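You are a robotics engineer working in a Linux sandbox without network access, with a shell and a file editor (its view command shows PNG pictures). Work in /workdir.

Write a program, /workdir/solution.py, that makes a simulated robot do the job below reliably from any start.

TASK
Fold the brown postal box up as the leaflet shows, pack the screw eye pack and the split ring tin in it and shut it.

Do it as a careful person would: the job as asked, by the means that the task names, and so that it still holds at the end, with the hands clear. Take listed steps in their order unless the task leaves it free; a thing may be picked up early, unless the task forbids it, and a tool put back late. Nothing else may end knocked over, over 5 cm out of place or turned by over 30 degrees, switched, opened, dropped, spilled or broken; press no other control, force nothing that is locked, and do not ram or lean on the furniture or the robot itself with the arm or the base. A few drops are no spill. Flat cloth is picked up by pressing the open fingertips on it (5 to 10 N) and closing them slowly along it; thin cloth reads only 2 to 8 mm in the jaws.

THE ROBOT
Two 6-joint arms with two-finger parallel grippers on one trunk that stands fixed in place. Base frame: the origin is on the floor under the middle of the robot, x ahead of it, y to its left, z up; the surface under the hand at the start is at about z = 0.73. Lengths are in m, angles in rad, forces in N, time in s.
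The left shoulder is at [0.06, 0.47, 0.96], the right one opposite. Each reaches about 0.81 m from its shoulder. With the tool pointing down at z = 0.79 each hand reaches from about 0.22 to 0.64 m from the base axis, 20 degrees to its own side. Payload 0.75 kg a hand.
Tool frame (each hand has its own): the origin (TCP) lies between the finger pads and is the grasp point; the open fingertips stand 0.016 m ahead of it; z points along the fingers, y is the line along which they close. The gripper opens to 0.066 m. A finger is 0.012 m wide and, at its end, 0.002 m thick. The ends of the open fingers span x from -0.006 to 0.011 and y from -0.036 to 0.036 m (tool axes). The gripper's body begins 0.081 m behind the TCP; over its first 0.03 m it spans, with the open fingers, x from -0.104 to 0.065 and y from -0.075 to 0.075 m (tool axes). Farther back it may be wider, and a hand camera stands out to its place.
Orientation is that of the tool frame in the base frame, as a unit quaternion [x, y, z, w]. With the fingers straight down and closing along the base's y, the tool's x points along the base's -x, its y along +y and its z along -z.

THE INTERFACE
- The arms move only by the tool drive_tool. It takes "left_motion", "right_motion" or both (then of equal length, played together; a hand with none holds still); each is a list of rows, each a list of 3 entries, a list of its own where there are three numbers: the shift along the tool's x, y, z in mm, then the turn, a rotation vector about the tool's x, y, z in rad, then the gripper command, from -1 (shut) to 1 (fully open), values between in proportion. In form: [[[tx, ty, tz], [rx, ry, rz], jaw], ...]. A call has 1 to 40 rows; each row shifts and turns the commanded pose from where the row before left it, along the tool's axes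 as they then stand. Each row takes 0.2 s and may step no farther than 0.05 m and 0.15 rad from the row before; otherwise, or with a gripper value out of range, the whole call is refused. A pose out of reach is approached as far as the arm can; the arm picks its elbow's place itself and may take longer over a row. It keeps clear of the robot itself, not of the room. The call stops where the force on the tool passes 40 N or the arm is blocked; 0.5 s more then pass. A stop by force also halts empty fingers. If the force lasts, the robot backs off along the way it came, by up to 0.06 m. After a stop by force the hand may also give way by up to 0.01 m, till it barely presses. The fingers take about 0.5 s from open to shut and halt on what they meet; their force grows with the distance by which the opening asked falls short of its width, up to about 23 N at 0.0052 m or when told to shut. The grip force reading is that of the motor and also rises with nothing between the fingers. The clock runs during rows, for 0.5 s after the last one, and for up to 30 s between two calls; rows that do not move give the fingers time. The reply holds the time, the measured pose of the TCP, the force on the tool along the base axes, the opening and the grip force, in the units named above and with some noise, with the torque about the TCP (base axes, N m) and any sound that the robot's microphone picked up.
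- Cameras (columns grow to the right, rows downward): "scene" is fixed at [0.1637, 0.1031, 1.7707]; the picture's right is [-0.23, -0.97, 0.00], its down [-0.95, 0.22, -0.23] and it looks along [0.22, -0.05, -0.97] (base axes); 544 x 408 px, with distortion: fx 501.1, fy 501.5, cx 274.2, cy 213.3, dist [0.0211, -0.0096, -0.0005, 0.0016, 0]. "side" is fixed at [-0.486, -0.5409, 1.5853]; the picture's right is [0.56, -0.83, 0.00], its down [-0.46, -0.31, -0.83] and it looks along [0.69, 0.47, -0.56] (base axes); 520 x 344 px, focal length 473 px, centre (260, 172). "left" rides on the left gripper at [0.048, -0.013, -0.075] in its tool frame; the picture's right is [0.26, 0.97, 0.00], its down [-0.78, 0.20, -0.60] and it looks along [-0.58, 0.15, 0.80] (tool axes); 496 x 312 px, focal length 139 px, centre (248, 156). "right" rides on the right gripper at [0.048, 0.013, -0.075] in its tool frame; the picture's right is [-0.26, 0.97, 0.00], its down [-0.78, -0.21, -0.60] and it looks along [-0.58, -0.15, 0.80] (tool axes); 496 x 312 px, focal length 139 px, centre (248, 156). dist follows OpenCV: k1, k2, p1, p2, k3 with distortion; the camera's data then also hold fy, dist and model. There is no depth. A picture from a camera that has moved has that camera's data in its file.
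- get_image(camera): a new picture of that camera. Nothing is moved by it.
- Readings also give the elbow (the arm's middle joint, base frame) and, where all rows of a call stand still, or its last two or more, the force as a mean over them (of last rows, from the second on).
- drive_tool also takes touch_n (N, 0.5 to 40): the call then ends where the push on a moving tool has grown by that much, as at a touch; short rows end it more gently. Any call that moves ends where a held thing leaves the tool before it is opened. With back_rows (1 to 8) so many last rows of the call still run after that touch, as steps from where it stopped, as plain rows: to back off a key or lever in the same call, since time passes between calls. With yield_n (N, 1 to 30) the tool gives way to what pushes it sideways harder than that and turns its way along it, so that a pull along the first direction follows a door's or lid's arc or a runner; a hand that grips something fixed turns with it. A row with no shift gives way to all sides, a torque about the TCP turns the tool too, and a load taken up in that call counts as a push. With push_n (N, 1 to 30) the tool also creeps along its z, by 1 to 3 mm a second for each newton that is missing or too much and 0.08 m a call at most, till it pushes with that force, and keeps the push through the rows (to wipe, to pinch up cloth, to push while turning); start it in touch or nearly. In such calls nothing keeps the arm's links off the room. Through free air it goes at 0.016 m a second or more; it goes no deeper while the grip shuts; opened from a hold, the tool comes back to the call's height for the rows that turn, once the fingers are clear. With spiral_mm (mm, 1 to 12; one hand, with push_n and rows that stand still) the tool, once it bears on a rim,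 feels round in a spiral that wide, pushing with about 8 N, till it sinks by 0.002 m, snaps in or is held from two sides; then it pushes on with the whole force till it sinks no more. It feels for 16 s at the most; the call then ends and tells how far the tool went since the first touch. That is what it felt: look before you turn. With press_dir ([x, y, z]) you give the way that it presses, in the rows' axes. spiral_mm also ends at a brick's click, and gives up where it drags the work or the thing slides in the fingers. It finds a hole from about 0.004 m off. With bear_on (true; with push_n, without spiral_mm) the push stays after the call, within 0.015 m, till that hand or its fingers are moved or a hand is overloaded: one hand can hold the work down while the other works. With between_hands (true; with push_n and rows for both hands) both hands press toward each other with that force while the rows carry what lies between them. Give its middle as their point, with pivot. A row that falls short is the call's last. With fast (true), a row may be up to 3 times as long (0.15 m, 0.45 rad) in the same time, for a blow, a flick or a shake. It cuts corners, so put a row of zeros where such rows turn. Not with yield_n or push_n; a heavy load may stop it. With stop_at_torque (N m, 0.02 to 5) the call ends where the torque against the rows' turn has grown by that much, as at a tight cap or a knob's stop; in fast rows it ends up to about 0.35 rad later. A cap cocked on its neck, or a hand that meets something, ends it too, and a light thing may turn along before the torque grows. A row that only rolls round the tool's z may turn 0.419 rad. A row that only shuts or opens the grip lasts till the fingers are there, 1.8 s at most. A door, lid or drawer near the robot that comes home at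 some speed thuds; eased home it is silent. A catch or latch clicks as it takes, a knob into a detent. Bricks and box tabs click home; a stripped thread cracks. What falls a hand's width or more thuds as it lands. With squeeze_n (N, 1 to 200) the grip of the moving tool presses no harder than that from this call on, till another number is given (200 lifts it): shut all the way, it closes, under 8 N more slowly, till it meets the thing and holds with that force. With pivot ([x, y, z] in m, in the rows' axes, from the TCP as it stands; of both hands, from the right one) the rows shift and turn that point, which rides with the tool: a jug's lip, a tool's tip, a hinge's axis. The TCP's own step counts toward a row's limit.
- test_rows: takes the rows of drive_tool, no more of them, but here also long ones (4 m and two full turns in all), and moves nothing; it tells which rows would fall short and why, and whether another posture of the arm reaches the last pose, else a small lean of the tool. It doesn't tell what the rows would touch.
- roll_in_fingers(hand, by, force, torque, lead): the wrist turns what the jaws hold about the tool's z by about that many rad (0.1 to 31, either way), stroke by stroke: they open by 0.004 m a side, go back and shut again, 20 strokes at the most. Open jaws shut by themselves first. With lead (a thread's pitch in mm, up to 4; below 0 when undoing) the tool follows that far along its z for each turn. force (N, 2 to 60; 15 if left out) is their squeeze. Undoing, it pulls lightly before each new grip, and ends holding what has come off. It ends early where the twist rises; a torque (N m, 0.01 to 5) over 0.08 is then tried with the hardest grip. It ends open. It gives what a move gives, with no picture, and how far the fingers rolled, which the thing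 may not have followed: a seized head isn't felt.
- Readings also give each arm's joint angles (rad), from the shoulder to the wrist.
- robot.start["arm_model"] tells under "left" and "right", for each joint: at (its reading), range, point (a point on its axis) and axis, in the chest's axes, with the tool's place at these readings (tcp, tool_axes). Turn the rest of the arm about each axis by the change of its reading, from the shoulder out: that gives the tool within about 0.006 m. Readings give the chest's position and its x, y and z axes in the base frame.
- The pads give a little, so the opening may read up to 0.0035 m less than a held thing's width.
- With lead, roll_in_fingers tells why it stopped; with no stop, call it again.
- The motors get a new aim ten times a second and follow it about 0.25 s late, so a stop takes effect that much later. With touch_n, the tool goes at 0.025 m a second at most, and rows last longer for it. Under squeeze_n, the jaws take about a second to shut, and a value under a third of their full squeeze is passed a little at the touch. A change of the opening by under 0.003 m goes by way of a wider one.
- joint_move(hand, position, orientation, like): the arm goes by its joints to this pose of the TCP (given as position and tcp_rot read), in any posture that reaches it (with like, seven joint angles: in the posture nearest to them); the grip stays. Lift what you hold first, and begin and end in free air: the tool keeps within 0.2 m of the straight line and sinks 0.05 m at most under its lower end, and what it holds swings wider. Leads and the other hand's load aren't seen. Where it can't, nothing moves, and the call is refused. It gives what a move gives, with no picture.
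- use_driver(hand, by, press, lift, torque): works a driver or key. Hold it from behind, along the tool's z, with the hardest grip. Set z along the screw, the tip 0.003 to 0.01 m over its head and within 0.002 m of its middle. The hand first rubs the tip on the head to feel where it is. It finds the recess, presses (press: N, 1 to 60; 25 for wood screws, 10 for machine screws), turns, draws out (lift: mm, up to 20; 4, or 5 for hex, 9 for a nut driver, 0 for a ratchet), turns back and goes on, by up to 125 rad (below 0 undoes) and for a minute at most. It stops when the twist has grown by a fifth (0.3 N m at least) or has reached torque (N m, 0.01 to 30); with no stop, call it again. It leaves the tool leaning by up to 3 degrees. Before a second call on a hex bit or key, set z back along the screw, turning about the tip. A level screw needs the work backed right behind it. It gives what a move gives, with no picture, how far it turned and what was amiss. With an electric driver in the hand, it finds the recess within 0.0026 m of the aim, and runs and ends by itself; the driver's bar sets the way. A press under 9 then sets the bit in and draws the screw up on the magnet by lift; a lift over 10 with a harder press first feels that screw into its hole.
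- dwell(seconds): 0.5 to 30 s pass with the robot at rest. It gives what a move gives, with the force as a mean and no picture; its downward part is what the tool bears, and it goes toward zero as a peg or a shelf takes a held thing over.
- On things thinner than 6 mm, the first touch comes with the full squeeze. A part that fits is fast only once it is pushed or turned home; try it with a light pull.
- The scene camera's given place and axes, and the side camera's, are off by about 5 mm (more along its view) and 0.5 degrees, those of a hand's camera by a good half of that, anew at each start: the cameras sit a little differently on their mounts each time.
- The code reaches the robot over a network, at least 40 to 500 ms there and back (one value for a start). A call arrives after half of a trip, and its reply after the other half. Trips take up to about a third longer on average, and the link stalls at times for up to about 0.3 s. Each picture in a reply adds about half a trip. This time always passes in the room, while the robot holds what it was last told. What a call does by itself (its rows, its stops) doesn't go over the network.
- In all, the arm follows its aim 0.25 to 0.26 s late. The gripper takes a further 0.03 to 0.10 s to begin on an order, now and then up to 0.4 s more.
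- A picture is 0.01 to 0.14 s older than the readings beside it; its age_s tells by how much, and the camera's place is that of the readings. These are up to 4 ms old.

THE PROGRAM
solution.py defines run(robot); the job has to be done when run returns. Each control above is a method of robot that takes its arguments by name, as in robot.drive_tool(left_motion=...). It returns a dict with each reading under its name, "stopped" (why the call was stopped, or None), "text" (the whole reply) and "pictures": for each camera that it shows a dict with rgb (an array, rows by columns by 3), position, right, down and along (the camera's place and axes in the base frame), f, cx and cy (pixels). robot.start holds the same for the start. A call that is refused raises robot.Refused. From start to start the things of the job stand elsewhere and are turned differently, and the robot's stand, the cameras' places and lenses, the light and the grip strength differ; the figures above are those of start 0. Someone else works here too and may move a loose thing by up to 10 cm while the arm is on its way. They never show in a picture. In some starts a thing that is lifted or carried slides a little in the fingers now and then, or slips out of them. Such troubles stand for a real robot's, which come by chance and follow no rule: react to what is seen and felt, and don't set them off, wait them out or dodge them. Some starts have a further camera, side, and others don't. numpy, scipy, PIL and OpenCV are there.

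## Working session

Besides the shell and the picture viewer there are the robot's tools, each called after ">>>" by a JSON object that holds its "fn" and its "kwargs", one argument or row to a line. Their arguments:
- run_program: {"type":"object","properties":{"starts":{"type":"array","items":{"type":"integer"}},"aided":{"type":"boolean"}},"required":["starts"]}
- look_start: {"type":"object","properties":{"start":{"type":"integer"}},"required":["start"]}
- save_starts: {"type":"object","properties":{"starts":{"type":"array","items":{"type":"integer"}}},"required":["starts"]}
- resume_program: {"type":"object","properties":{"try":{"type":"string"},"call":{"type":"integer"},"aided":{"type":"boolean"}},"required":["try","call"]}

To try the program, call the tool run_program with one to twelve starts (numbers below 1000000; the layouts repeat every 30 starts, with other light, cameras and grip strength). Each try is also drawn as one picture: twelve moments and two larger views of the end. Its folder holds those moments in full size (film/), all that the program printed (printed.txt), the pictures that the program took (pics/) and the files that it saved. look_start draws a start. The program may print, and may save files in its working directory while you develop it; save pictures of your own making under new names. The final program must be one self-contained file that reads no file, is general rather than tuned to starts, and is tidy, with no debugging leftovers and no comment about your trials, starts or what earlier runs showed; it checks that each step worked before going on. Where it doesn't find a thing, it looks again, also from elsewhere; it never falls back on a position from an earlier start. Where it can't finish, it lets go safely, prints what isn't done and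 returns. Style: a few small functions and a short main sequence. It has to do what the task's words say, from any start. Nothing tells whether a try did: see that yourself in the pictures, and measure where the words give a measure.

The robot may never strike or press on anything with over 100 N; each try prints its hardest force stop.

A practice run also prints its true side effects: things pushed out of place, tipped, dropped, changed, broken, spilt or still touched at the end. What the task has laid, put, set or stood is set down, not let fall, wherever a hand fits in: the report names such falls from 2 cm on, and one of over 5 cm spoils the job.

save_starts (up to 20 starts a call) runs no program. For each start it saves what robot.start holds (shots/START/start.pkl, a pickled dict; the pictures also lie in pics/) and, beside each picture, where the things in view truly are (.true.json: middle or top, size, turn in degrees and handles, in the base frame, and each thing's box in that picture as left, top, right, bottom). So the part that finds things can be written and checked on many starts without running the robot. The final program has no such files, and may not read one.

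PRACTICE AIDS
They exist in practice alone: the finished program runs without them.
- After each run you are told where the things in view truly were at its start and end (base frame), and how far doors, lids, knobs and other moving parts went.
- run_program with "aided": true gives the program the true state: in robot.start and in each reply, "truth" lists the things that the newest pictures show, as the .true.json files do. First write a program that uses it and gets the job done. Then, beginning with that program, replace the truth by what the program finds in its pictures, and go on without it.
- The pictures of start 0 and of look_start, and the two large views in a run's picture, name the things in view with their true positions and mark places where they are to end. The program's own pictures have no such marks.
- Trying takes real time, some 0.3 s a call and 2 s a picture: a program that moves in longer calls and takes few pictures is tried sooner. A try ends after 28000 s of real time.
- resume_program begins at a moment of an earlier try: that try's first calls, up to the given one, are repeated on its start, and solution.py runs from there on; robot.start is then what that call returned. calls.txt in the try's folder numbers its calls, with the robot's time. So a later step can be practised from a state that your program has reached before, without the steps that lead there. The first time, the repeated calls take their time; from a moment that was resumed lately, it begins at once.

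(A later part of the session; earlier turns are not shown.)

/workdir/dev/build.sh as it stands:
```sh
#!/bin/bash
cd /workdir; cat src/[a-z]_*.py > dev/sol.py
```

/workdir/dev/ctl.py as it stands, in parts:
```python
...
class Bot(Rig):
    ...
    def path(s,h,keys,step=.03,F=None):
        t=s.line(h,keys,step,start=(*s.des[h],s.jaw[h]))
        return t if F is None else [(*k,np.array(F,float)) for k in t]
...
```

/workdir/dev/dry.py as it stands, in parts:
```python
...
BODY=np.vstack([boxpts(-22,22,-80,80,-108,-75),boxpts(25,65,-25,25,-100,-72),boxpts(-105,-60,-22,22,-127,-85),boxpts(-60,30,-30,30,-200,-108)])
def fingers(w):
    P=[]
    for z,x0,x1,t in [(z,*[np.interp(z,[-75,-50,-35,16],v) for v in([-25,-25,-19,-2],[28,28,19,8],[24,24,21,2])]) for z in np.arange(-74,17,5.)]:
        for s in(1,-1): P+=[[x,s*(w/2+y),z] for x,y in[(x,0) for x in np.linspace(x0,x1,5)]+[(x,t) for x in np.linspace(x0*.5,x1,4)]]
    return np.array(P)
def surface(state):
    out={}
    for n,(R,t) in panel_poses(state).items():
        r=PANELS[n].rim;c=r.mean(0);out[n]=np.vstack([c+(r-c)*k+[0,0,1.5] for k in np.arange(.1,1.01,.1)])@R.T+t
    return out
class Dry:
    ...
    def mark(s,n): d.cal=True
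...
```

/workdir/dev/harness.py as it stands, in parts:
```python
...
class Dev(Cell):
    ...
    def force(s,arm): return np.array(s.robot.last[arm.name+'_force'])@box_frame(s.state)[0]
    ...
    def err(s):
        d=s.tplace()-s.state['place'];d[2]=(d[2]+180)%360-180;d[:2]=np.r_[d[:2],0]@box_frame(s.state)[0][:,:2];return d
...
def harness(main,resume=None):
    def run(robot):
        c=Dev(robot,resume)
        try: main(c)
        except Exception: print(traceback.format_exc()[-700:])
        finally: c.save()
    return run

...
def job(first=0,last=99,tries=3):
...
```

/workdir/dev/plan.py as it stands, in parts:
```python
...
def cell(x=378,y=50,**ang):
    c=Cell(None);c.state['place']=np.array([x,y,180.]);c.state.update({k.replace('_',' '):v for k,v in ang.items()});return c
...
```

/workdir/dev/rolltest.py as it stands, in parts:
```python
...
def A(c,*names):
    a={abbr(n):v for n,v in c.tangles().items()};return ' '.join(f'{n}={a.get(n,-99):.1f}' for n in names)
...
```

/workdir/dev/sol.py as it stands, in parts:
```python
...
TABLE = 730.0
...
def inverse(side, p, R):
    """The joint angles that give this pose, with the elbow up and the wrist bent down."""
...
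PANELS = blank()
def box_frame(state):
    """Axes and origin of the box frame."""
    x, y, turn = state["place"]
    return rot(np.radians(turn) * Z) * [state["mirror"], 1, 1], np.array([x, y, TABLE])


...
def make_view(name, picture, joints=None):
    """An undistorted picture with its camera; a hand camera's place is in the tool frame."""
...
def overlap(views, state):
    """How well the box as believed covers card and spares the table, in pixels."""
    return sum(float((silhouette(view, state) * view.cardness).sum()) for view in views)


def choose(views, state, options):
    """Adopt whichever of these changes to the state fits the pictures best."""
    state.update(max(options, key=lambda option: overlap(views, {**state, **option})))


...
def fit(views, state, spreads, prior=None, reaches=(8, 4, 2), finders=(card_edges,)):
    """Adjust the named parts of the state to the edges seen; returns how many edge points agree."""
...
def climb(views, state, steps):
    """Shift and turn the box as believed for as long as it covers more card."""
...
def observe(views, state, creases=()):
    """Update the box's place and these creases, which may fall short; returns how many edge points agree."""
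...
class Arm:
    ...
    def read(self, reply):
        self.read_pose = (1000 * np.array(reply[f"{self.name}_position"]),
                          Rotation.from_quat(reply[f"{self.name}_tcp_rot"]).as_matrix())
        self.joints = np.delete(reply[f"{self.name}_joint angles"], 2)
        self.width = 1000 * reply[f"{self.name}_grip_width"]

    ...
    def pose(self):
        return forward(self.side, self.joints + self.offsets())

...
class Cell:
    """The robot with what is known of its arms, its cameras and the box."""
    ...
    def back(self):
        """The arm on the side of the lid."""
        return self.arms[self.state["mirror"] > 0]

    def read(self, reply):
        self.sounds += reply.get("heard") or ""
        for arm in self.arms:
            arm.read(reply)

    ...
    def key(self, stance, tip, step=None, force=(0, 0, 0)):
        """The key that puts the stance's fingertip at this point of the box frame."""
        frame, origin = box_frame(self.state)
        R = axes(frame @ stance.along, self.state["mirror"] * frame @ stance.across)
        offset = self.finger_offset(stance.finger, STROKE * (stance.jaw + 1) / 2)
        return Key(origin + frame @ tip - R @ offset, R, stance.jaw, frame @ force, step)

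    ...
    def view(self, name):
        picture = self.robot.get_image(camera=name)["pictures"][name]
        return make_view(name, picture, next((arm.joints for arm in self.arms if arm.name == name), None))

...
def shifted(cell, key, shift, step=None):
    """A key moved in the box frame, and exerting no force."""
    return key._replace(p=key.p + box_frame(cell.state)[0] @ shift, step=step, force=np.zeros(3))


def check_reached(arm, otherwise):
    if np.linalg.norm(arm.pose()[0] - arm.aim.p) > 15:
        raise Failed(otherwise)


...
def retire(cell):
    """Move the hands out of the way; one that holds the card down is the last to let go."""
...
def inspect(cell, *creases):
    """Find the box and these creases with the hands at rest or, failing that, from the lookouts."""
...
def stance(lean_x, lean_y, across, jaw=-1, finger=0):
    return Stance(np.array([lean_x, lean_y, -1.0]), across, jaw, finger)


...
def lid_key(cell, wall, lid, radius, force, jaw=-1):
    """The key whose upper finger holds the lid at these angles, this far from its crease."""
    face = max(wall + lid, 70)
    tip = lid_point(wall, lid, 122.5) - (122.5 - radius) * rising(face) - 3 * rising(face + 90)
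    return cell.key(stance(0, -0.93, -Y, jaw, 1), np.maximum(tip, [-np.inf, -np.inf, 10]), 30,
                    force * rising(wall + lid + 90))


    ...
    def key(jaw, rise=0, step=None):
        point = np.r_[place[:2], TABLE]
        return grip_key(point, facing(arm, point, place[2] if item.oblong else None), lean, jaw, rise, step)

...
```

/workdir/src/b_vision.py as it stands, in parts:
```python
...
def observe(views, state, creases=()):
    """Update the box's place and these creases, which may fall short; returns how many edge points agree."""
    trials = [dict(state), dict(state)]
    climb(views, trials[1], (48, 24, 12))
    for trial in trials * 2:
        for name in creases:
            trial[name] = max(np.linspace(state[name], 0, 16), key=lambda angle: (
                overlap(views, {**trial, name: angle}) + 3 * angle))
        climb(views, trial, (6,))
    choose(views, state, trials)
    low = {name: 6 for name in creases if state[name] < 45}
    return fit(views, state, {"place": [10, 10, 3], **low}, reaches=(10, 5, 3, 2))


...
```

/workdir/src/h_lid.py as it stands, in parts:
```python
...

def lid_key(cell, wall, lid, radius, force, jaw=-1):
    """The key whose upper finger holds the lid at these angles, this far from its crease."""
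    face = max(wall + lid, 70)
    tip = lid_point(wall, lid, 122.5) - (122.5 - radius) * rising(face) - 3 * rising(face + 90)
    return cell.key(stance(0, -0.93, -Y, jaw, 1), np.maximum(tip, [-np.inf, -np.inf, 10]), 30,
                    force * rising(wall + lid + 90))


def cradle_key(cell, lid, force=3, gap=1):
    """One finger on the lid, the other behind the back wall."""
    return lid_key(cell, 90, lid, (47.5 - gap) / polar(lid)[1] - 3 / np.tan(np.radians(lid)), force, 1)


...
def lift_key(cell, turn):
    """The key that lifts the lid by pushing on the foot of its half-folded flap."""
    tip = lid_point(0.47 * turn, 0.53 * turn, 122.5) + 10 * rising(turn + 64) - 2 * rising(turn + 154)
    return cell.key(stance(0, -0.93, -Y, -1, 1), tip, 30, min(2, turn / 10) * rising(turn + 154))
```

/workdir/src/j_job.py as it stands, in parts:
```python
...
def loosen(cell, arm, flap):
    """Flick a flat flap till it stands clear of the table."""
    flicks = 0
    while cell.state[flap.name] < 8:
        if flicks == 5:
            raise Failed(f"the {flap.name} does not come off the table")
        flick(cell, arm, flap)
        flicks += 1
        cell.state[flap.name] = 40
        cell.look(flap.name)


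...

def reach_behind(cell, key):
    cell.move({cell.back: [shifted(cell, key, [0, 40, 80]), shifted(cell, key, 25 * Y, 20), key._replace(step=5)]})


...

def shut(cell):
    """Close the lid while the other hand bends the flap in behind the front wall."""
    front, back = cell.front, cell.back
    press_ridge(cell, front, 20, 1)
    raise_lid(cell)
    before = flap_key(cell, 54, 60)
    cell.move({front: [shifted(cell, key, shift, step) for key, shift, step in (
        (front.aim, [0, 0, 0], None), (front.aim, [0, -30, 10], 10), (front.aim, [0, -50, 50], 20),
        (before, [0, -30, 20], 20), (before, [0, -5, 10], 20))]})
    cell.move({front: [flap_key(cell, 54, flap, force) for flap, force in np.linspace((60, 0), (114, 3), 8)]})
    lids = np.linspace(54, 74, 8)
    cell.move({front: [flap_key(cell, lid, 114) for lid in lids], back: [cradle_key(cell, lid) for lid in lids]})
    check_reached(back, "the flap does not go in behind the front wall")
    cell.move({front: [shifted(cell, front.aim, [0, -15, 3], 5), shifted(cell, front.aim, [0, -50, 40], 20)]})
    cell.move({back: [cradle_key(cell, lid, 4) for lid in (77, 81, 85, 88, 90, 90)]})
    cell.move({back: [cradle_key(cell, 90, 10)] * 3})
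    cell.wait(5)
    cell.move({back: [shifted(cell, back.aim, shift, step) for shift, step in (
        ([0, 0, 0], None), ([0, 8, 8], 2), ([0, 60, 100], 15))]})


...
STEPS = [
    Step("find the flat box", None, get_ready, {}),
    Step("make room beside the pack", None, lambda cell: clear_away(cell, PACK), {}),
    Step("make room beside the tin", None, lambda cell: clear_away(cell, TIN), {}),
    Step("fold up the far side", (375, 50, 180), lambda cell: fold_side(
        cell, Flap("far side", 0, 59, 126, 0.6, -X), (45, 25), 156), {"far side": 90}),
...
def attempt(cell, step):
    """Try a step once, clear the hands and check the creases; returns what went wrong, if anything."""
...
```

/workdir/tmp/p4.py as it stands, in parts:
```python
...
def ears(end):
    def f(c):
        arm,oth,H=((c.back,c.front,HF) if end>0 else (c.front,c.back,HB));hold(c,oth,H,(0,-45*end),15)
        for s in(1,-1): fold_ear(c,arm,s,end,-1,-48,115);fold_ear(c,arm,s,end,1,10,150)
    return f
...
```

View /workdir/tmp/m.png

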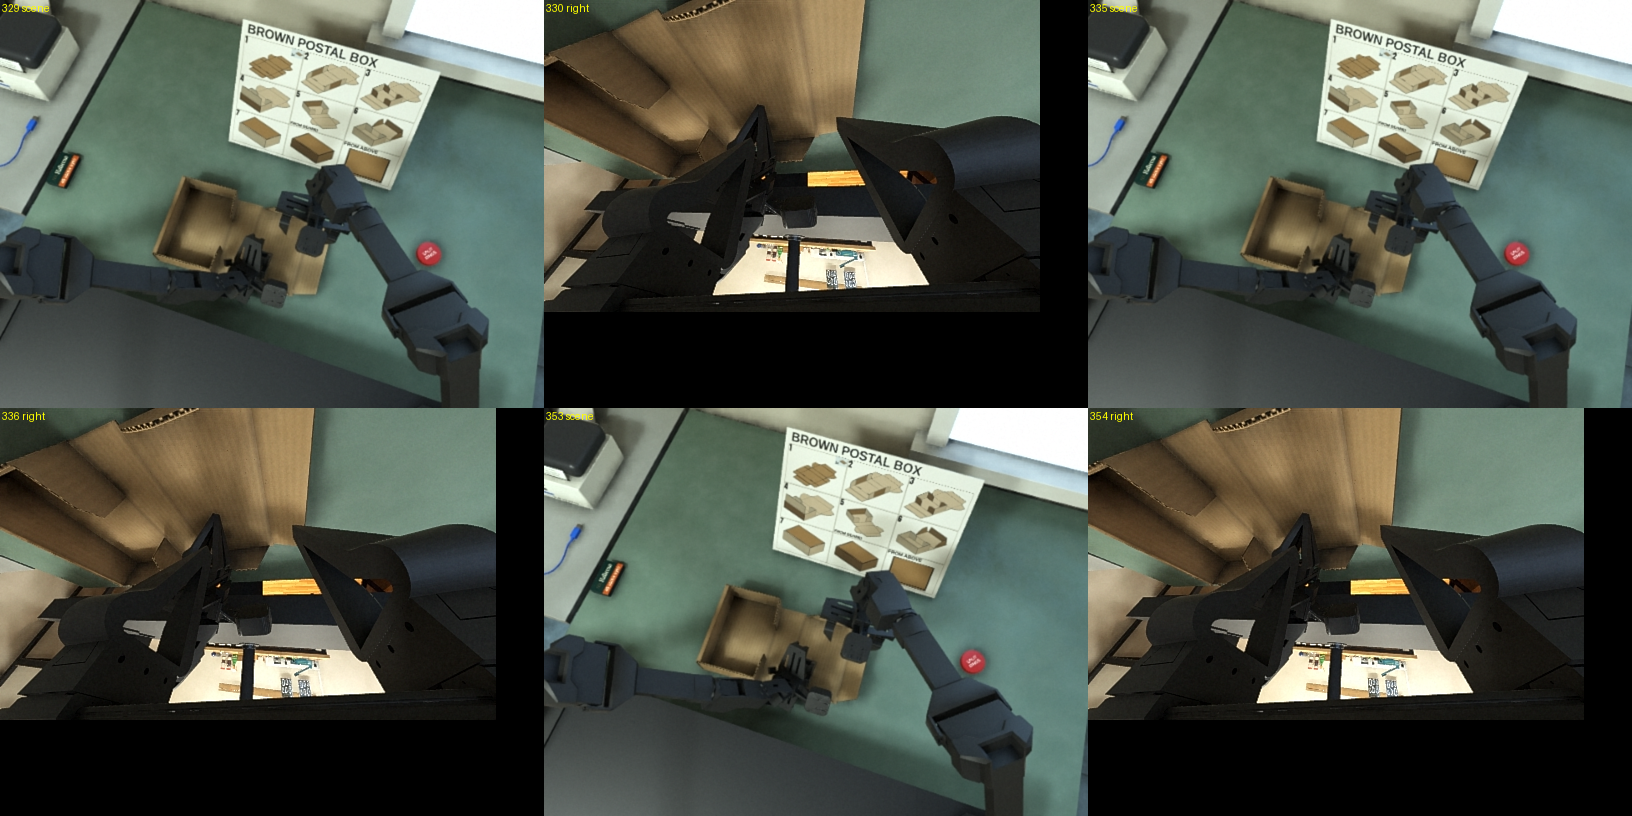

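```bash
cd /workdir; cat > tmp/ev.py <<'E'
import sys,pickle,copy,time; sys.path.insert(0,'/workdir/dev')
from harness import *
from multiprocessing import Pool
S=pickle.load(open('tmp/set.pkl','rb'))
def coarse(views,state,creases):
    trials = [dict(state), dict(state)]
    climb(views, trials[1], (48, 24, 12))
    for trial in trials * 2:
        for name in creases:
            trial[name] = max(np.linspace(state[name], 0, 16), key=lambda angle: (overlap(views, {**trial, name: angle}) + 3 * angle))
        climb(views, trial, (6,))
    choose(views, state, trials)
def v0(V,st,cr): return observe(V,st,cr)
def v1(V,st,cr):
    coarse(V,st,cr)
    loose={n:4 for n in PANELS if n!='base' and ('wing' in n or n=='flap' or 'side' in n or n=='front wall') and st[n]>20}
    loose.update({name: 6 for name in cr if st[name] < 45})
    return fit(V, st, {"place": [10, 10, 3], **loose}, reaches=(10, 5, 3, 2))
def v2(V,st,cr):
    coarse(V,st,cr)
    loose={n:4 for n in ('flap',) if st[n]>20}
    loose.update({name: 6 for name in cr if st[name] < 45})
    return fit(V, st, {"place": [10, 10, 3], **loose}, reaches=(10, 5, 3, 2))
def one(o):
    V=[make_view(*p) for p in o['pics']];R=[]
    for f in (v0,v1,v2):
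        st=copy.deepcopy(o['state']);n=f(V,st,o['creases']);d=o['place']-st['place'];d[2]=(d[2]+180)%360-180
        R.append((d,n,{k:st[k] for k in PANELS if k!='base'}))
    return R
if __name__=='__main__':
    cv2.setNumThreads(1)
    sel=[o for o in S if not(o['step']==9 and o['run'][-2:] in('11','28') and o['call']>290)]
    with Pool(2) as p: R=p.map(one,sel)
    pickle.dump([({k:v for k,v in o.items() if k!='pics'},r) for o,r in zip(sel,R)],open('tmp/ev.pkl','wb'))
E
cat > tmp/ev2.py <<'E'
import sys,pickle; sys.path.insert(0,'/workdir/dev')
from harness import *
D=pickle.load(open('tmp/ev.pkl','rb'));base={};by={}
for o,r in D:
    base.setdefault(o['run'],r[0][0]);by.setdefault(o['step'],[]).append([x[0]-base[o['run']] for x in r])
for s,v in by.items():
    v=np.array(v);print(s,len(v),*[f'| rms {np.sqrt((v[:,i]**2).mean(0))} max {abs(v[:,i]).max(0)}' for i in range(v.shape[1])])
for o,r in D:
    if o['step']>=11 and o['call']>355: print(o['run'][4:],o['call'],o['step'],f"flap {o['A']['flap']:.0f}",*[f"| {x[0]-base[o['run']]} {x[1]} {x[2]['flap']:.0f}" for x in r])
E
export OMP_NUM_THREADS=1; time python3 tmp/ev.py; python3 tmp/ev2.py
```

```text
0 12 | rms [0. 0. 0.] max [0.  0.1 0. ] | rms [0. 0. 0.] max [0.  0.1 0. ] | rms [0. 0. 0.] max [0.  0.1 0. ]
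1 6 | rms [0.2 0.3 0.1] max [0.4 0.6 0.1] | rms [0.2 0.3 0.1] max [0.4 0.6 0.1] | rms [0.2 0.3 0.1] max [0.4 0.6 0.1]
2 6 | rms [0.3 0.4 0. ] max [0.5 1.  0.1] | rms [0.3 0.4 0. ] max [0.5 1.  0.1] | rms [0.3 0.4 0. ] max [0.5 1.  0.1]
3 20 | rms [0.9 0.7 0.4] max [2.  1.5 0.7] | rms [0.9 0.7 0.4] max [2.  1.5 0.7] | rms [0.9 0.7 0.4] max [2.  1.5 0.7]
4 24 | rms [1.  0.5 0.3] max [2.3 1.1 0.7] | rms [1.1 0.5 0.3] max [2.4 1.1 0.6] | rms [1.  0.5 0.3] max [2.3 1.1 0.7]
5 17 | rms [1.  0.6 0.4] max [2.1 1.3 0.6] | rms [1.  0.5 0.4] max [2.  1.2 0.6] | rms [1.  0.6 0.4] max [2.1 1.3 0.6]
6 7 | rms [1.1 0.4 0.5] max [1.9 0.9 0.9] | rms [1.  0.4 0.5] max [1.9 1.  0.8] | rms [1.1 0.4 0.5] max [1.9 0.9 0.9]
7 29 | rms [1.1 0.7 0.3] max [2.3 1.4 0.8] | rms [1.1 0.7 0.3] max [2.2 1.3 0.8] | rms [1.1 0.7 0.3] max [2.3 1.4 0.8]
8 6 | rms [1.1 1.1 0.3] max [2.1 1.4 0.7] | rms [1.2 0.9 0.4] max [2.2 1.5 0.6] | rms [1.1 1.1 0.3] max [2.1 1.4 0.7]
9 24 | rms [1.  0.7 0.3] max [2.1 1.3 0.7] | rms [1.  0.7 0.3] max [2.1 1.7 0.7] | rms [1.  0.7 0.3] max [2.1 1.3 0.7]
10 14 | rms [1.  1.1 0.5] max [1.7 1.5 0.8] | rms [1.  1.1 0.4] max [1.9 2.4 0.8] | rms [1.  1.1 0.5] max [1.7 1.5 0.8]
11 15 | rms [1.3 1.2 0.4] max [2.  3.  0.7] | rms [1.4 1.7 0.4] max [2.1 3.3 0.7] | rms [1.3 1.2 0.4] max [2.  2.9 0.7]
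12 12 | rms [0.7 2.1 0.4] max [1.2 4.5 0.7] | rms [0.8 2.4 0.4] max [1.3 4.9 0.7] | rms [0.7 1.9 0.4] max [1.3 3.4 0.6]
13 6 | rms [1.  2.5 0.4] max [1.3 3.9 0.6] | rms [1.  3.5 0.4] max [1.4 4.7 0.6] | rms [0.9 2.1 0.4] max [1.3 3.  0.5]
14 6 | rms [0.7 1.6 0.6] max [1.  2.2 1. ] | rms [1.6 1.9 0.5] max [3.4 2.7 0.9] | rms [0.7 1.6 0.6] max [1.  2.2 1. ]
start21 356 11 flap 0 | [-1.5 -1.5  0.2] 381 6 | [-1.5 -0.8  0.2] 383 2 | [-1.5 -1.5  0.2] 381 6
start21 362 11 flap 7 | [-1.7 -0.7 -0.2] 407 9 | [-1.8 -0.2 -0.2] 405 7 | [-1.7 -0.7 -0.2] 407 9
start21 376 11 flap 61 | [-0.3 -1.4  0.1] 619 62 | [-0.1 -2.2  0.1] 627 59 | [-0.3 -1.6  0.1] 620 60
start21 386 12 flap 61 | [ 0.8 -1.4  0.1] 639 62 | [ 0.6 -2.4  0.2] 661 59 | [ 0.8 -2.1  0.1] 656 59
start21 396 12 flap 61 | [ 0.1 -0.7  0.4] 644 62 | [ 0.2 -1.4  0.4] 668 60 | [ 0.  -1.4  0.5] 665 60
start21 422 12 flap 61 | [ 0.5 -1.9  0.4] 553 62 | [ 0.  -3.4  0.7] 624 56 | [ 0.6 -2.4  0.5] 592 58
start21 444 13 flap 61 | [ 0.5 -1.9  0.6] 575 62 | [ 0.2 -4.7  0.6] 673 55 | [ 0.6 -2.7  0.5] 628 58
start21 462 14 flap 85 | [ 0.1 -0.5  0.4] 577 88 | [-0.1  0.6  0.5] 602 88 | [ 0.1 -0.5  0.4] 577 88
start25 366 11 flap 66 | [ 0.  -3.  -0.5] 663 58 | [-0.  -3.3 -0.7] 699 63 | [ 0.  -2.9 -0.4] 687 63
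start25 376 12 flap 66 | [-0.1 -2.5 -0.7] 613 58 | [-0.4 -2.7 -0.6] 685 62 | [-0.2 -2.1 -0.6] 659 63
start25 386 12 flap 66 | [-0.5 -2.4 -0.2] 584 58 | [-0.8 -2.6 -0.2] 654 62 | [-0.6 -2.  -0.1] 650 62
start25 408 12 flap 66 | [ 0.4 -4.5 -0.2] 536 58 | [ 0.2 -4.9 -0.2] 634 60 | [ 0.2 -3.4 -0.1] 600 62
start25 430 13 flap 66 | [ 0.3 -3.9 -0.1] 530 58 | [ 0.1 -4.4 -0.1] 645 61 | [ 0.1 -3.  -0.1] 623 62
start25 447 14 flap 44 | [-0.6 -2.  -0.5] 479 15 | [-0.8 -2.  -0.3] 484 16 | [-0.6 -2.  -0.5] 479 15
start25 458 14 flap 44 | [-0.4 -1.8 -0.3] 456 15 | [-1.5 -1.8 -0.4] 499 12 | [-0.4 -1.8 -0.3] 456 15
start25 477 14 flap 43 | [-0.2 -2.2 -1. ] 545 12 | [-0.5 -2.6 -0.9] 547 12 | [-0.2 -2.2 -1. ] 545 12
start3 363 11 flap 22 | [ 1.5 -0.9 -0.2] 361 18 | [ 1.4 -0.5 -0.2] 377 20 | [ 1.5 -0.9 -0.2] 361 18
start3 377 11 flap 64 | [ 1.5 -0.4 -0.2] 587 62 | [ 1.7  1.7 -0.3] 661 67 | [ 1.5 -0.  -0.2] 586 64
start3 387 12 flap 63 | [ 0.1 -1.3  0.2] 569 62 | [0.7 2.  0. ] 615 67 | [ 0.2 -0.7  0.2] 561 63
start3 397 12 flap 63 | [ 0.5 -1.9 -0.5] 552 62 | [ 0.8  0.2 -0.5] 563 65 | [ 0.6 -1.6 -0.5] 545 63
start3 423 12 flap 63 | [ 1.2 -1.4 -0.3] 604 62 | [ 1.3  0.9 -0.3] 659 65 | [ 1.3 -1.  -0.3] 624 63
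start3 438 13 flap 63 | [ 1.3 -1.4 -0.3] 628 62 | [ 1.4  0.9 -0.3] 665 65 | [ 1.3 -1.  -0.3] 628 63
start3 460 13 flap 63 | [ 0.7 -1.5 -0.2] 587 62 | [ 1.1  1.1 -0.4] 645 66 | [ 0.8 -1.1 -0.2] 584 63
start3 479 14 flap 85 | [-1.   1.3  0.5] 316 88 | [ 0.8  2.7 -0.2] 401 88 | [-1.   1.3  0.5] 316 88
start8 361 11 flap 36 | [-1.2 -1.  -0.5] 728 33 | [-1.1 -1.3 -0.5] 727 32 | [-1.2 -1.  -0.5] 728 33
start8 376 11 flap 65 | [-1.1 -1.2 -0.4] 724 62 | [-0.8 -1.4 -0.5] 724 64 | [-1.1 -1.  -0.4] 734 64
start8 386 12 flap 64 | [-1.1 -1.6  0.1] 726 62 | [-1.1 -0.8  0.1] 725 65 | [-1.  -1.2  0. ] 727 64
start8 396 12 flap 64 | [-0.3 -1.3  0.4] 743 62 | [-0.2  0.   0.4] 738 65 | [-0.2 -0.7  0.4] 744 64
start8 426 12 flap 64 | [-1.1 -2.3  0.6] 697 62 | [-1.2 -2.7  0.6] 705 62 | [-1.1 -1.9  0.5] 699 63
start8 441 13 flap 64 | [-1.2 -2.7  0.5] 624 62 | [-1.1 -3.7  0.5] 647 61 | [-1.1 -2.   0.5] 622 63
start8 463 13 flap 64 | [-1.3 -2.6  0.6] 613 62 | [-1.1 -4.   0.5] 642 61 | [-1.2 -2.   0.5] 619 63
start8 482 14 flap 85 | [-1.  -0.8 -0.4] 717 88 | [-3.4  0.1 -0.5] 771 88 | [-1.  -0.8 -0.4] 717 88
real	3m1.181s
user	5m46.157s
sys	0m1.301s
```

```bash
cd /workdir; sed -i 's/    low = {name: 6 for name in creases if state\[name\] < 45}/    low = {name: 6 for name in creases if state[name] < 70}/' src/b_vision.py; sed -i 's/cell.state\[flap.name\] = 40/cell.state[flap.name] = 12/' src/j_job.py
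cat > dev/lidtest.py <<'E'
from harness import *
from rolltest import A
def traced(c):
    mv=c.move
    def move(plans,**o):
        try: mv(plans,**o)
        finally:
            if not c.dry:
                c.view('scene');fr=box_frame(c.state)[0]
                print(*[f"{'F' if a is c.front else 'B'} e{((a.pose()[0]-a.aim.p)@fr).round().astype(int)} f{c.force(a).round().astype(int)}" for a in plans],A(c,'bw','lid','flap','nearwing'))
    c.move=move
def main(c):
    traced(c)
    try: shut(c)
    finally: del c.move
    retire(c);c.state.update(STEPS[14].creases);inspect(c,*STEPS[14].creases)
E
cat > solution.py <<'E'
import sys; sys.path.insert(0,'/workdir/dev')
from harness import *
import lidtest
run=harness(lidtest.main,('058_start25',14))
E
python3 dev/dry.py 25
```

```text
dry ok 62 s
  reach_behind:1248/drive:608 right flap 1
  loosen_lid:1254/drive:608 right flap 2
  raise_lid:1270/drive:608 right flap 2
```

```bash
cd /workdir; cat > tmp/lc.py <<'E'
import sys,pickle; sys.path.insert(0,'/workdir/dev')
from dry import *
st=pickle.load(open('runs/058_start25/marks.pkl','rb'))[14];c=Cell(type('R',(),{'start':st['_px'][2]}));c.state.update(st['state'])
def clear(key,**ang):
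    s={**c.state,**{'back wall':ang['w'],'lid':ang['l']}};L=np.vstack([BODY,fingers(33*(key.jaw+1))]);W=(L@key.R.T+key.p)[L[:,2]<-8]
    q=inverse(c.back.side,key.p,key.R)
    return {n:round(cKDTree(p).query(W)[0].min()) for n,p in surface(s).items() if n in('lid','back wall')},'table',round(W[:,2].min()-TABLE),q.round(2)
for p in [(50,35,80,1.5),(54,30,55,2),(56,28,30,2),(58,28,15,2),(90,28,15,6),(90,28,15,6,1),(50,50,15,2),(90,50,15,6,1)]: print(p,clear(lid_key(c,*p),w=p[0],l=p[1]))
E
python3 tmp/lc.py
```

```text
(50, 35, 80, 1.5) ({'back wall': 96, 'lid': 10}, 'table', 136, array([ 0.6,  0.3,  2. ,  1.1,  0.7, -0.3]))
(54, 30, 55, 2) ({'back wall': 73, 'lid': 10}, 'table', 114, array([ 0.6,  0.4,  2. ,  1.2,  0.6, -0.4]))
(56, 28, 30, 2) ({'back wall': 51, 'lid': 10}, 'table', 90, array([ 0.6,  0.5,  2. ,  1.3,  0.6, -0.5]))
(58, 28, 15, 2) ({'back wall': 39, 'lid': 9}, 'table', 77, array([ 0.6,  0.5,  2. ,  1.4,  0.6, -0.5]))
(90, 28, 15, 6) ({'back wall': 33, 'lid': 23}, 'table', 86, array([ 0.7,  0.5,  1.9,  1.3,  0.6, -0.4]))
(90, 28, 15, 6, 1) ({'back wall': 35, 'lid': 23}, 'table', 41, array([ 0.7,  0.6,  2. ,  1.4,  0.6, -0.6]))
(50, 50, 15, 2) ({'back wall': 37, 'lid': 17}, 'table', 72, array([ 0.6,  0.5,  2. ,  1.4,  0.6, -0.6]))
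(90, 50, 15, 6, 1) ({'back wall': 31, 'lid': 28}, 'table', 38, array([ 0.7,  0.6,  1.9,  1.4,  0.6, -0.6]))
```

>>> {"fn": "resume_program", "kwargs": {
  "try": "058_start25",
  "call": 430,
  "aided": true
}}

```text
start 25: the program ran to its end; ended at 1046 s after 12 calls; force stops 0; side effects: post box roll is still touched; post box lid is still touched; picture: runs/062_start25/film.png
truly, at the start (base frame, m): brown postal box middle [0.398, 0.07, 0.731], turned 170.0 degrees; screw eye pack middle [0.562, 0.374, 0.738], turned 75.0 degrees; brown postal box inside top [0.398, 0.068, 0.733], turned 170.0 degrees; split ring tin middle [0.381, -0.452, 0.738], turned -156.0 degrees; brown postal box lid flap middle [0.349, -0.199, 0.731], turned to -0.0 degrees (shut 90.0, open 0.0); brown postal box lid middle [0.364, -0.114, 0.731], turned to -0.0 degrees (shut 90.0, open 0.0); brown postal box right lid wing middle [0.252, -0.097, 0.731], turned to 0.0 degrees (shut 90.0, open 0.0); brown postal box back wall middle [0.381, -0.025, 0.731], turned to -0.0 degrees (shut 90.0, open 0.0); brown postal box left lid wing middle [0.476, -0.138, 0.731], turned to 0.0 degrees (shut 90.0, open 0.0); brown postal box right back ear middle [0.258, 0.002, 0.731], turned to 0.0 degrees (shut 90.0, open 0.0); brown postal box right front ear middle [0.291, 0.184, 0.731], turned to -0.0 degrees (shut 90.0, open 0.0); brown postal box right side middle [0.274, 0.093, 0.731], turned to -0.0 degrees (shut 90.0, open 0.0); brown postal box front wall middle [0.416, 0.164, 0.731], turned to -0.0 degrees (shut 90.0, open 0.0); brown postal box wall top middle [0.422, 0.197, 0.731], turned to -0.0 degrees (shut 90.0, open 0.0); brown postal box inner wall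 middle [0.428, 0.229, 0.731], turned to -0.0 degrees (shut 90.0, open 0.0); brown postal box left back ear middle [0.505, -0.044, 0.731], turned to 0.0 degrees (shut 90.0, open 0.0)
truly, at the end (base frame, m): brown postal box middle [0.377, 0.002, 0.731], turned -179.0 degrees; screw eye pack middle [0.412, 0.015, 0.741], turned -80.0 degrees; brown postal box inside top [0.377, 0.0, 0.733], turned -179.0 degrees; split ring tin middle [0.345, -0.002, 0.741], turned -68.0 degrees; brown postal box wall top middle [0.375, 0.064, 0.79], turned to 91.3 degrees (shut 90.0, open 0.0); brown postal box lid middle [0.378, -0.063, 0.788], turned to 123.5 degrees (shut 90.0, open 0.0); brown postal box front wall middle [0.375, 0.068, 0.761], turned to 90.5 degrees (shut 90.0, open 0.0); brown postal box inner wall middle [0.375, 0.061, 0.761], turned to 88.5 degrees (shut 90.0, open 0.0); brown postal box lid flap middle [0.377, 0.011, 0.803], turned to 65.3 degrees (shut 90.0, open 0.0); brown postal box back wall middle [0.379, -0.091, 0.745], turned to 27.6 degrees (shut 90.0, open 0.0); brown postal box right front ear middle [0.308, 0.063, 0.761], turned to 90.6 degrees (shut 90.0, open 0.0); brown postal box left lid wing middle [0.45, -0.055, 0.784], turned to 162.0 degrees (shut 90.0, open 0.0); brown postal box left front ear middle [0.442, 0.066, 0.761], turned to 90.6 degrees (shut 90.0, open 0.0); brown postal box right lid wing middle [0.294, -0.053, 0.772], turned to 111.0 degrees (shut 90.0, open 0.0); brown postal box left back ear middle [0.45, -0.043, 0.761], turned to 123.7 degrees (shut 90.0, open 0.0); brown postal box right back ear middle [0.288, -0.035, 0.761], turned to 166.9 degrees (shut 90.0, open 0.0)
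truly, parts that move: brown postal box lid flap turns from 90 (shut) to 0 (open) degrees: -0 at the start, -0 to 117.5 on the way, 65.3 at the end; brown postal box lid turns from 90 (shut) to 0 (open) degrees: -0 at the start, -0.3 to 123.6 on the way, 123.5 at the end; brown postal box right lid wing turns from 90 (shut) to 0 (open) degrees: 0 at the start, 0 to 166.5 on the way, 111 at the end; brown postal box back wall turns from 90 (shut) to 0 (open) degrees: -0 at the start, -0.5 to 27.6 on the way, 27.6 at the end; brown postal box left lid wing turns from 90 (shut) to 0 (open) degrees: 0 at the start, 0 to 168 on the way, 162 at the end; brown postal box right back ear turns from 90 (shut) to 0 (open) degrees: 0 at the start, -65.5 to 166.9 on the way, 166.9 at the end; brown postal box right front ear turns from 90 (shut) to 0 (open) degrees: -0 at the start, -65.6 to 155.9 on the way, 90.6 at the end; brown postal box right side turns from 90 (shut) to 0 (open) degrees: -0 at the start, -0 to 157.1 on the way, 89.9 at the end
F e[ 3  4 -3] f[ 1 -3 23] bw=0.0 lid=-0.0 flap=65.5 nearwing=94.9
B e[-5  3 -2] f[5 5 4] bw=0.0 lid=-0.0 flap=71.5 nearwing=94.9
B e[-4  0 -3] f[5 7 1] bw=0.0 lid=43.8 flap=70.9 nearwing=94.9
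B e[-5 -2  0] f[-2  0  3] bw=0.0 lid=17.6 flap=66.4 nearwing=94.9
B e[-4 -1  0] f[5 2 3] bw=6.1 lid=17.6 flap=66.4 nearwing=94.9
B e[-10  17  -8] f[ 5 21 15] bw=27.5 lid=123.6 flap=65.3 nearwing=111.5
Traceback (most recent call last):
  File "/workdir/dev/harness.py", line 69, in run
    try: main(c)
         ~~~~^^^
  File "/workdir/dev/lidtest.py", line 14, in main
    try: shut(c)
         ~~~~^^^
  File "/workdir/dev/sol.py", line 1279, in shut
    raise_lid(cell)
    ~~~~~~~~~^^^^^^
  File "/workdir/dev/sol.py", line 1272, in raise_lid
    check_reached(cell.back, "the back wall does not go up")
    ~~~~~~~~~~~~~^^^^^^^^^^^^^^^^^^^^^^^^^^^^^^^^^^^^^^^^^^^
  File "/workdir/dev/sol.py", line 682, in check_reached
    raise Failed(otherwise)
sol.Failed: the back wall does not go up
```

```bash
cd /workdir; python3 - <<'E'
f='src/j_job.py'
s=open(f).read()
a,b=s.index('def reach_behind'),s.index('def shut')
s=s[:a]+'''def lift_and_lower(cell, keys, lowest):
    """Take the lid up through these keys, let its creases yield and ease it back down."""
    arm, down = cell.back, [shifted(cell, key, 0 * Z, 30) for key in keys[:lowest:-2]]
    cell.move({arm: [shifted(cell, keys[0], [0, 40, 60]), shifted(cell, keys[0], 25 * Y, 20),
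                     keys[0]._replace(step=5), *keys, *keys[-1:] * 10]})
    cell.move({arm: down + [shifted(cell, down[-1], 30 * Y, 20)]})


def raise_lid(cell):
    """Stand the back wall up with the lid nearly straight, so that the wings clear the ears."""
    arm, slope = cell.back, cell.state["back wall"] + cell.state["lid"]
    if slope < 12:
        lift_and_lower(cell, [lift_key(cell, turn) for turn in np.linspace(0, 75, 14)], 0)
    if slope < 60:
        lift_and_lower(cell, [lid_key(cell, wall, min(10 + wall / 2, 24), 85 + wall / 18, min(wall / 10, 2))
                              for wall in np.linspace(0, 90, 19)], 5)
    keys = [lid_key(cell, wall, 35, 16, wall / 15, lean=1.3) for wall in np.linspace(35, 90, 10)]
    cell.move({arm: [shifted(cell, keys[0], [0, 45, 25]), *keys, *[lid_key(cell, 90, 35, 16, 6, 1)] * 2,
                     cradle_key(cell, 54)._replace(step=8), cradle_key(cell, 54)]})
    check_reached(arm, "the back wall does not go up")


'''+s[b:]
open(f,'w').write(s)
f='src/h_lid.py'
s=open(f).read()
s=s.replace('force, jaw=-1):','force, jaw=-1, lean=0.93):').replace('stance(0, -0.93, -Y, jaw, 1), np.max','stance(0, -lean, -Y, jaw, 1), np.max')
open(f,'w').write(s)
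E
python3 dev/dry.py 25; sed -i 's/^for p in .*/for p in [(35,35,16,2,-1,1.3),(52,17,16,2,-1,1.3),(90,35,16,6,-1,1.3),(90,35,16,6,1)]: print(p,clear(lid_key(c,*p),w=p[0],l=p[1]))/' tmp/lc.py; python3 tmp/lc.py
```

```text
dry ok 71 s
  lift_and_lower:1250/drive:608 right flap 1
  lift_and_lower:1252/drive:608 right flap 2
(35, 35, 16, 2, -1, 1.3) ({'back wall': 40, 'lid': 4}, 'table', 41, array([ 0.5,  0.6,  2.1,  1.7,  0.8, -1. ]))
(52, 17, 16, 2, -1, 1.3) ({'back wall': 41, 'lid': 4}, 'table', 53, array([ 0.6,  0.6,  2.1,  1.7,  0.8, -0.9]))
(90, 35, 16, 6, -1, 1.3) ({'back wall': 29, 'lid': 28}, 'table', 67, array([ 0.7,  0.6,  1.9,  1.6,  0.7, -0.8]))
(90, 35, 16, 6, 1) ({'back wall': 34, 'lid': 25}, 'table', 41, array([ 0.7,  0.6,  1.9,  1.4,  0.6, -0.5]))
```

>>> {"fn": "resume_program", "kwargs": {
  "try": "058_start25",
  "call": 430,
  "aided": true
}}

```text
start 25: the program ran to its end; ended at 1092 s after 35 calls; force stops 0; side effects: none; picture: runs/063_start25/film.png
truly, at the start (base frame, m): brown postal box middle [0.398, 0.07, 0.731], turned 170.0 degrees; screw eye pack middle [0.562, 0.374, 0.738], turned 75.0 degrees; brown postal box inside top [0.398, 0.068, 0.733], turned 170.0 degrees; split ring tin middle [0.381, -0.452, 0.738], turned -156.0 degrees; brown postal box lid flap middle [0.349, -0.199, 0.731], turned to -0.0 degrees (shut 90.0, open 0.0); brown postal box lid middle [0.364, -0.114, 0.731], turned to -0.0 degrees (shut 90.0, open 0.0); brown postal box right lid wing middle [0.252, -0.097, 0.731], turned to 0.0 degrees (shut 90.0, open 0.0); brown postal box back wall middle [0.381, -0.025, 0.731], turned to -0.0 degrees (shut 90.0, open 0.0); brown postal box left lid wing middle [0.476, -0.138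, 0.731], turned to 0.0 degrees (shut 90.0, open 0.0); brown postal box right back ear middle [0.258, 0.002, 0.731], turned to 0.0 degrees (shut 90.0, open 0.0); brown postal box right front ear middle [0.291, 0.184, 0.731], turned to -0.0 degrees (shut 90.0, open 0.0); brown postal box right side middle [0.274, 0.093, 0.731], turned to -0.0 degrees (shut 90.0, open 0.0); brown postal box front wall middle [0.416, 0.164, 0.731], turned to -0.0 degrees (shut 90.0, open 0.0); brown postal box wall top middle [0.422, 0.197, 0.731], turned to -0.0 degrees (shut 90.0, open 0.0); brown postal box inner wall middle [0.428, 0.229, 0.731], turned to -0.0 degrees (shut 90.0, open 0.0); brown postal box left back ear middle [0.505, -0.044, 0.731], turned to 0.0 degrees (shut 90.0, open 0.0)
truly, at the end (base frame, m): brown postal box middle [0.363, 0.001, 0.731], turned 180.0 degrees; split ring tin middle [0.33, -0.002, 0.741], turned -69.0 degrees; brown postal box wall top middle [0.363, 0.064, 0.79], turned to 90.8 degrees (shut 90.0, open 0.0); brown postal box front wall middle [0.363, 0.067, 0.761], turned to 89.5 degrees (shut 90.0, open 0.0); brown postal box inner wall middle [0.363, 0.06, 0.761], turned to 88.5 degrees (shut 90.0, open 0.0); brown postal box back wall middle [0.362, -0.067, 0.761], turned to 88.0 degrees (shut 90.0, open 0.0); brown postal box right back ear middle [0.295, -0.063, 0.761], turned to 89.5 degrees (shut 90.0, open 0.0); brown postal box lid flap middle [0.363, 0.056, 0.759], turned to 84.8 degrees (shut 90.0, open 0.0); brown postal box left back ear middle [0.43, -0.063, 0.761], turned to 89.5 degrees (shut 90.0, open 0.0); brown postal box lid middle [0.363, -0.006, 0.787], turned to 95.0 degrees (shut 90.0, open 0.0); brown postal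 box right side middle [0.266, 0.001, 0.761], turned to 89.8 degrees (shut 90.0, open 0.0); brown postal box left side middle [0.459, 0.0, 0.761], turned to 89.8 degrees (shut 90.0, open 0.0)
truly, parts that move: brown postal box lid flap turns from 90 (shut) to 0 (open) degrees: -0 at the start, -0 to 122.5 on the way, 84.8 at the end; brown postal box lid turns from 90 (shut) to 0 (open) degrees: -0 at the start, -0 to 95.1 on the way, 95 at the end; brown postal box right lid wing turns from 90 (shut) to 0 (open) degrees: 0 at the start, 0 to 94.9 on the way, 94.2 at the end; brown postal box back wall turns from 90 (shut) to 0 (open) degrees: -0 at the start, -0 to 90.5 on the way, 88 at the end; brown postal box left lid wing turns from 90 (shut) to 0 (open) degrees: 0 at the start, 0 to 98.7 on the way, 97.5 at the end; brown postal box right back ear turns from 90 (shut) to 0 (open) degrees: 0 at the start, 0 to 91.2 on the way, 89.5 at the end; brown postal box right front ear turns from 90 (shut) to 0 (open) degrees: -0 at the start, -0 to -0 on the way, -0 at the end; brown postal box right side turns from 90 (shut) to 0 (open) degrees: -0 at the start, -0 to 89.9 on the way, 89.8 at the end
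F e[ 3  3 -3] f[ 5 -4 19] bw=-0.0 lid=0.0 flap=65.5 nearwing=94.9
B e[-2 -1 -2] f[0 2 3] bw=30.1 lid=45.8 flap=71.4 nearwing=94.9
B e[-7 -1  3] f[-3 -1 -3] bw=6.4 lid=15.0 flap=66.4 nearwing=94.9
B e[ 0 -4 -4] f[-1  0  3] bw=83.8 lid=37.8 flap=66.1 nearwing=94.9
B e[-3 -1  1] f[-6 -3 -5] bw=39.3 lid=20.5 flap=66.1 nearwing=94.9
B e[-4  8 -5] f[ 3 13 11] bw=90.5 lid=52.4 flap=65.4 nearwing=94.8
F e[ 2  1 -3] f[ 7 -6  2] bw=90.4 lid=51.9 flap=63.9 nearwing=94.8
F e[ 0  0 -3] f[  7 -11   5] bw=84.2 lid=63.7 flap=121.1 nearwing=94.8
F e[ 0  3 -3] f[-3 -2  4] B e[ 1 -4  1] f[4 5 8] bw=86.3 lid=75.6 flap=122.5 nearwing=94.4
F e[-1  3 -2] f[-7  5 -6] bw=86.4 lid=76.4 flap=96.1 nearwing=94.4
B e[ 0 -2 -3] f[-1 -2  5] bw=88.0 lid=93.6 flap=86.2 nearwing=94.3
B e[ 0 -2 -4] f[2 0 9] bw=88.0 lid=95.1 flap=84.7 nearwing=94.3
B e[-2  0 -1] f[-7 -5 -4] bw=88.0 lid=95.0 flap=84.8 nearwing=94.2
```

```bash
cd /workdir; python3 - <<'E'
f='src/j_job.py'
s=open(f).read()
s=s.replace("cradle_key(cell, 54)._replace(step=8), cradle_key(cell, 54)]})","cradle_key(cell, 54, gap=-6)._replace(step=8), cradle_key(cell, 54)]})")
open(f,'w').write(s)
E
cat >> dev/lidtest.py <<'E'
def sabotage(c):
    fk=sol.flap_key;sol.flap_key=lambda cell,lid,flap,force=3: shifted(cell,fk(cell,54,60,0),[0,-45,40])
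    print('first:',attempt(c,STEPS[14]));c.mark('sprung');sol.flap_key=fk
    print({k:round(c.state[k]) for k in STEPS[14].creases},A(c,'bw','lid','flap'),c.err());main(c)
E
sed -i 's/lidtest.main/lidtest.sabotage/' solution.py; python3 dev/dry.py 25
```

```text
dry ok 116 s
  lift_and_lower:1250/drive:608 right flap 1
  lift_and_lower:1252/drive:608 right flap 2
```

>>> {"fn": "resume_program", "kwargs": {
  "try": "058_start25",
  "call": 430,
  "aided": true
}}

```text
start 25: the program ran to its end; ended at 1136 s after 46 calls; force stops 0; side effects: none; picture: runs/064_start25/film.png
truly, at the start (base frame, m): brown postal box middle [0.398, 0.07, 0.731], turned 170.0 degrees; screw eye pack middle [0.562, 0.374, 0.738], turned 75.0 degrees; brown postal box inside top [0.398, 0.068, 0.733], turned 170.0 degrees; split ring tin middle [0.381, -0.452, 0.738], turned -156.0 degrees; brown postal box lid flap middle [0.349, -0.199, 0.731], turned to -0.0 degrees (shut 90.0, open 0.0); brown postal box lid middle [0.364, -0.114, 0.731], turned to -0.0 degrees (shut 90.0, open 0.0); brown postal box right lid wing middle [0.252, -0.097, 0.731], turned to 0.0 degrees (shut 90.0, open 0.0); brown postal box back wall middle [0.381, -0.025, 0.731], turned to -0.0 degrees (shut 90.0, open 0.0); brown postal box left lid wing middle [0.476, -0.138, 0.731], turned to 0.0 degrees (shut 90.0, open 0.0); brown postal box right back ear middle [0.258, 0.002, 0.731], turned to 0.0 degrees (shut 90.0, open 0.0); brown postal box right front ear middle [0.291, 0.184, 0.731], turned to -0.0 degrees (shut 90.0, open 0.0); brown postal box right side middle [0.274, 0.093, 0.731], turned to -0.0 degrees (shut 90.0, open 0.0); brown postal box front wall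 middle [0.416, 0.164, 0.731], turned to -0.0 degrees (shut 90.0, open 0.0); brown postal box wall top middle [0.422, 0.197, 0.731], turned to -0.0 degrees (shut 90.0, open 0.0); brown postal box inner wall middle [0.428, 0.229, 0.731], turned to -0.0 degrees (shut 90.0, open 0.0); brown postal box left back ear middle [0.505, -0.044, 0.731], turned to 0.0 degrees (shut 90.0, open 0.0)
truly, at the end (base frame, m): brown postal box middle [0.369, 0.002, 0.731], turned 180.0 degrees; split ring tin middle [0.336, -0.001, 0.741], turned -69.0 degrees; brown postal box wall top middle [0.369, 0.065, 0.791], turned to 90.4 degrees (shut 90.0, open 0.0); brown postal box front wall middle [0.369, 0.068, 0.761], turned to 89.5 degrees (shut 90.0, open 0.0); brown postal box inner wall middle [0.369, 0.061, 0.761], turned to 88.9 degrees (shut 90.0, open 0.0); brown postal box right back ear middle [0.302, -0.062, 0.761], turned to 89.5 degrees (shut 90.0, open 0.0); brown postal box back wall middle [0.369, -0.066, 0.761], turned to 88.0 degrees (shut 90.0, open 0.0); brown postal box lid flap middle [0.369, 0.057, 0.759], turned to 84.8 degrees (shut 90.0, open 0.0); brown postal box left back ear middle [0.436, -0.062, 0.761], turned to 89.5 degrees (shut 90.0, open 0.0); brown postal box lid middle [0.369, -0.005, 0.787], turned to 95.0 degrees (shut 90.0, open 0.0); brown postal box right side middle [0.272, 0.002, 0.761], turned to 89.8 degrees (shut 90.0, open 0.0); brown postal box left side middle [0.465, 0.002, 0.761], turned to 89.8 degrees (shut 90.0, open 0.0)
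truly, parts that move: brown postal box lid flap turns from 90 (shut) to 0 (open) degrees: -0 at the start, -0 to 107.9 on the way, 84.8 at the end; brown postal box lid turns from 90 (shut) to 0 (open) degrees: -0 at the start, -0 to 95 on the way, 95 at the end; brown postal box right lid wing turns from 90 (shut) to 0 (open) degrees: 0 at the start, 0 to 94.9 on the way, 94.8 at the end; brown postal box back wall turns from 90 (shut) to 0 (open) degrees: -0 at the start, -0 to 90.5 on the way, 88 at the end; brown postal box left lid wing turns from 90 (shut) to 0 (open) degrees: 0 at the start, 0 to 98.7 on the way, 96.7 at the end; brown postal box right back ear turns from 90 (shut) to 0 (open) degrees: 0 at the start, 0 to 91.1 on the way, 89.5 at the end; brown postal box right front ear turns from 90 (shut) to 0 (open) degrees: -0 at the start, -0 to -0 on the way, -0 at the end; brown postal box right side turns from 90 (shut) to 0 (open) degrees: -0 at the start, -0 to 89.9 on the way, 89.8 at the end
first: the back wall stands at 49 degrees, the lid stands at 53 degrees, the flap stands at 18 degrees
{'back wall': 49, 'lid': 53, 'flap': 18} bw=51.1 lid=51.3 flap=53.5 [-1.6  4.8 -0.3]
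F e[ 2  2 -3] f[ 5 -7 25] bw=50.8 lid=51.2 flap=53.5 nearwing=94.8
B e[-2  0  0] f[ 4  9 13] bw=90.4 lid=52.4 flap=63.4 nearwing=94.8
F e[ 0  2 -2] f[ 7 -6  2] bw=86.3 lid=63.6 flap=54.8 nearwing=94.8
F e[ 0  0 -3] f[  6 -13   5] bw=84.7 lid=66.0 flap=103.1 nearwing=94.8
F e[-2  2 -1] f[ 1 -7  4] B e[-5  3 -3] f[ 7 10  8] bw=86.9 lid=80.3 flap=107.9 nearwing=94.8
F e[-1  2 -2] f[-6  6 -7] bw=86.9 lid=80.6 flap=95.1 nearwing=94.8
B e[-4  1 -4] f[-2  0  6] bw=88.1 lid=95.0 flap=84.8 nearwing=94.8
B e[-4  2 -4] f[ 0  2 11] bw=88.0 lid=95.0 flap=84.8 nearwing=94.8
B e[-2 -1 -2] f[-7 -6 -4] bw=88.0 lid=95.0 flap=84.8 nearwing=94.8
```

```bash
cd /workdir; cat > solution.py <<'E'
import sys; sys.path.insert(0,'/workdir/dev')
from harness import *
run=harness(job())
E
python3 dev/dry.py 14
```

```text
dry ok 836 s
  land:871/drive:608 right leaflet -5
  flick:882/drive:608 right leaflet -3
  bend_to:891/drive:608 hands 17; left near back ear 1; left far back ear 1; right near front ear 1; right far front ear 1
  bend_to:895/drive:608 hands 17; left near back ear 2; left far back ear 2; right near front ear 2; right far front ear 2
  fold_over:921/drive:608 hands 17
  fold_ear:943/drive:608 left near back ear 1; left far back ear 1; right near front ear 1; right far front ear 1
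  drag:826/drive:608 right wall top 0; right inner wall 0; right front wall 0; left flap 1
  lift_and_lower:1250/drive:608 left flap 0
  lift_and_lower:1252/drive:608 left flap 2
```

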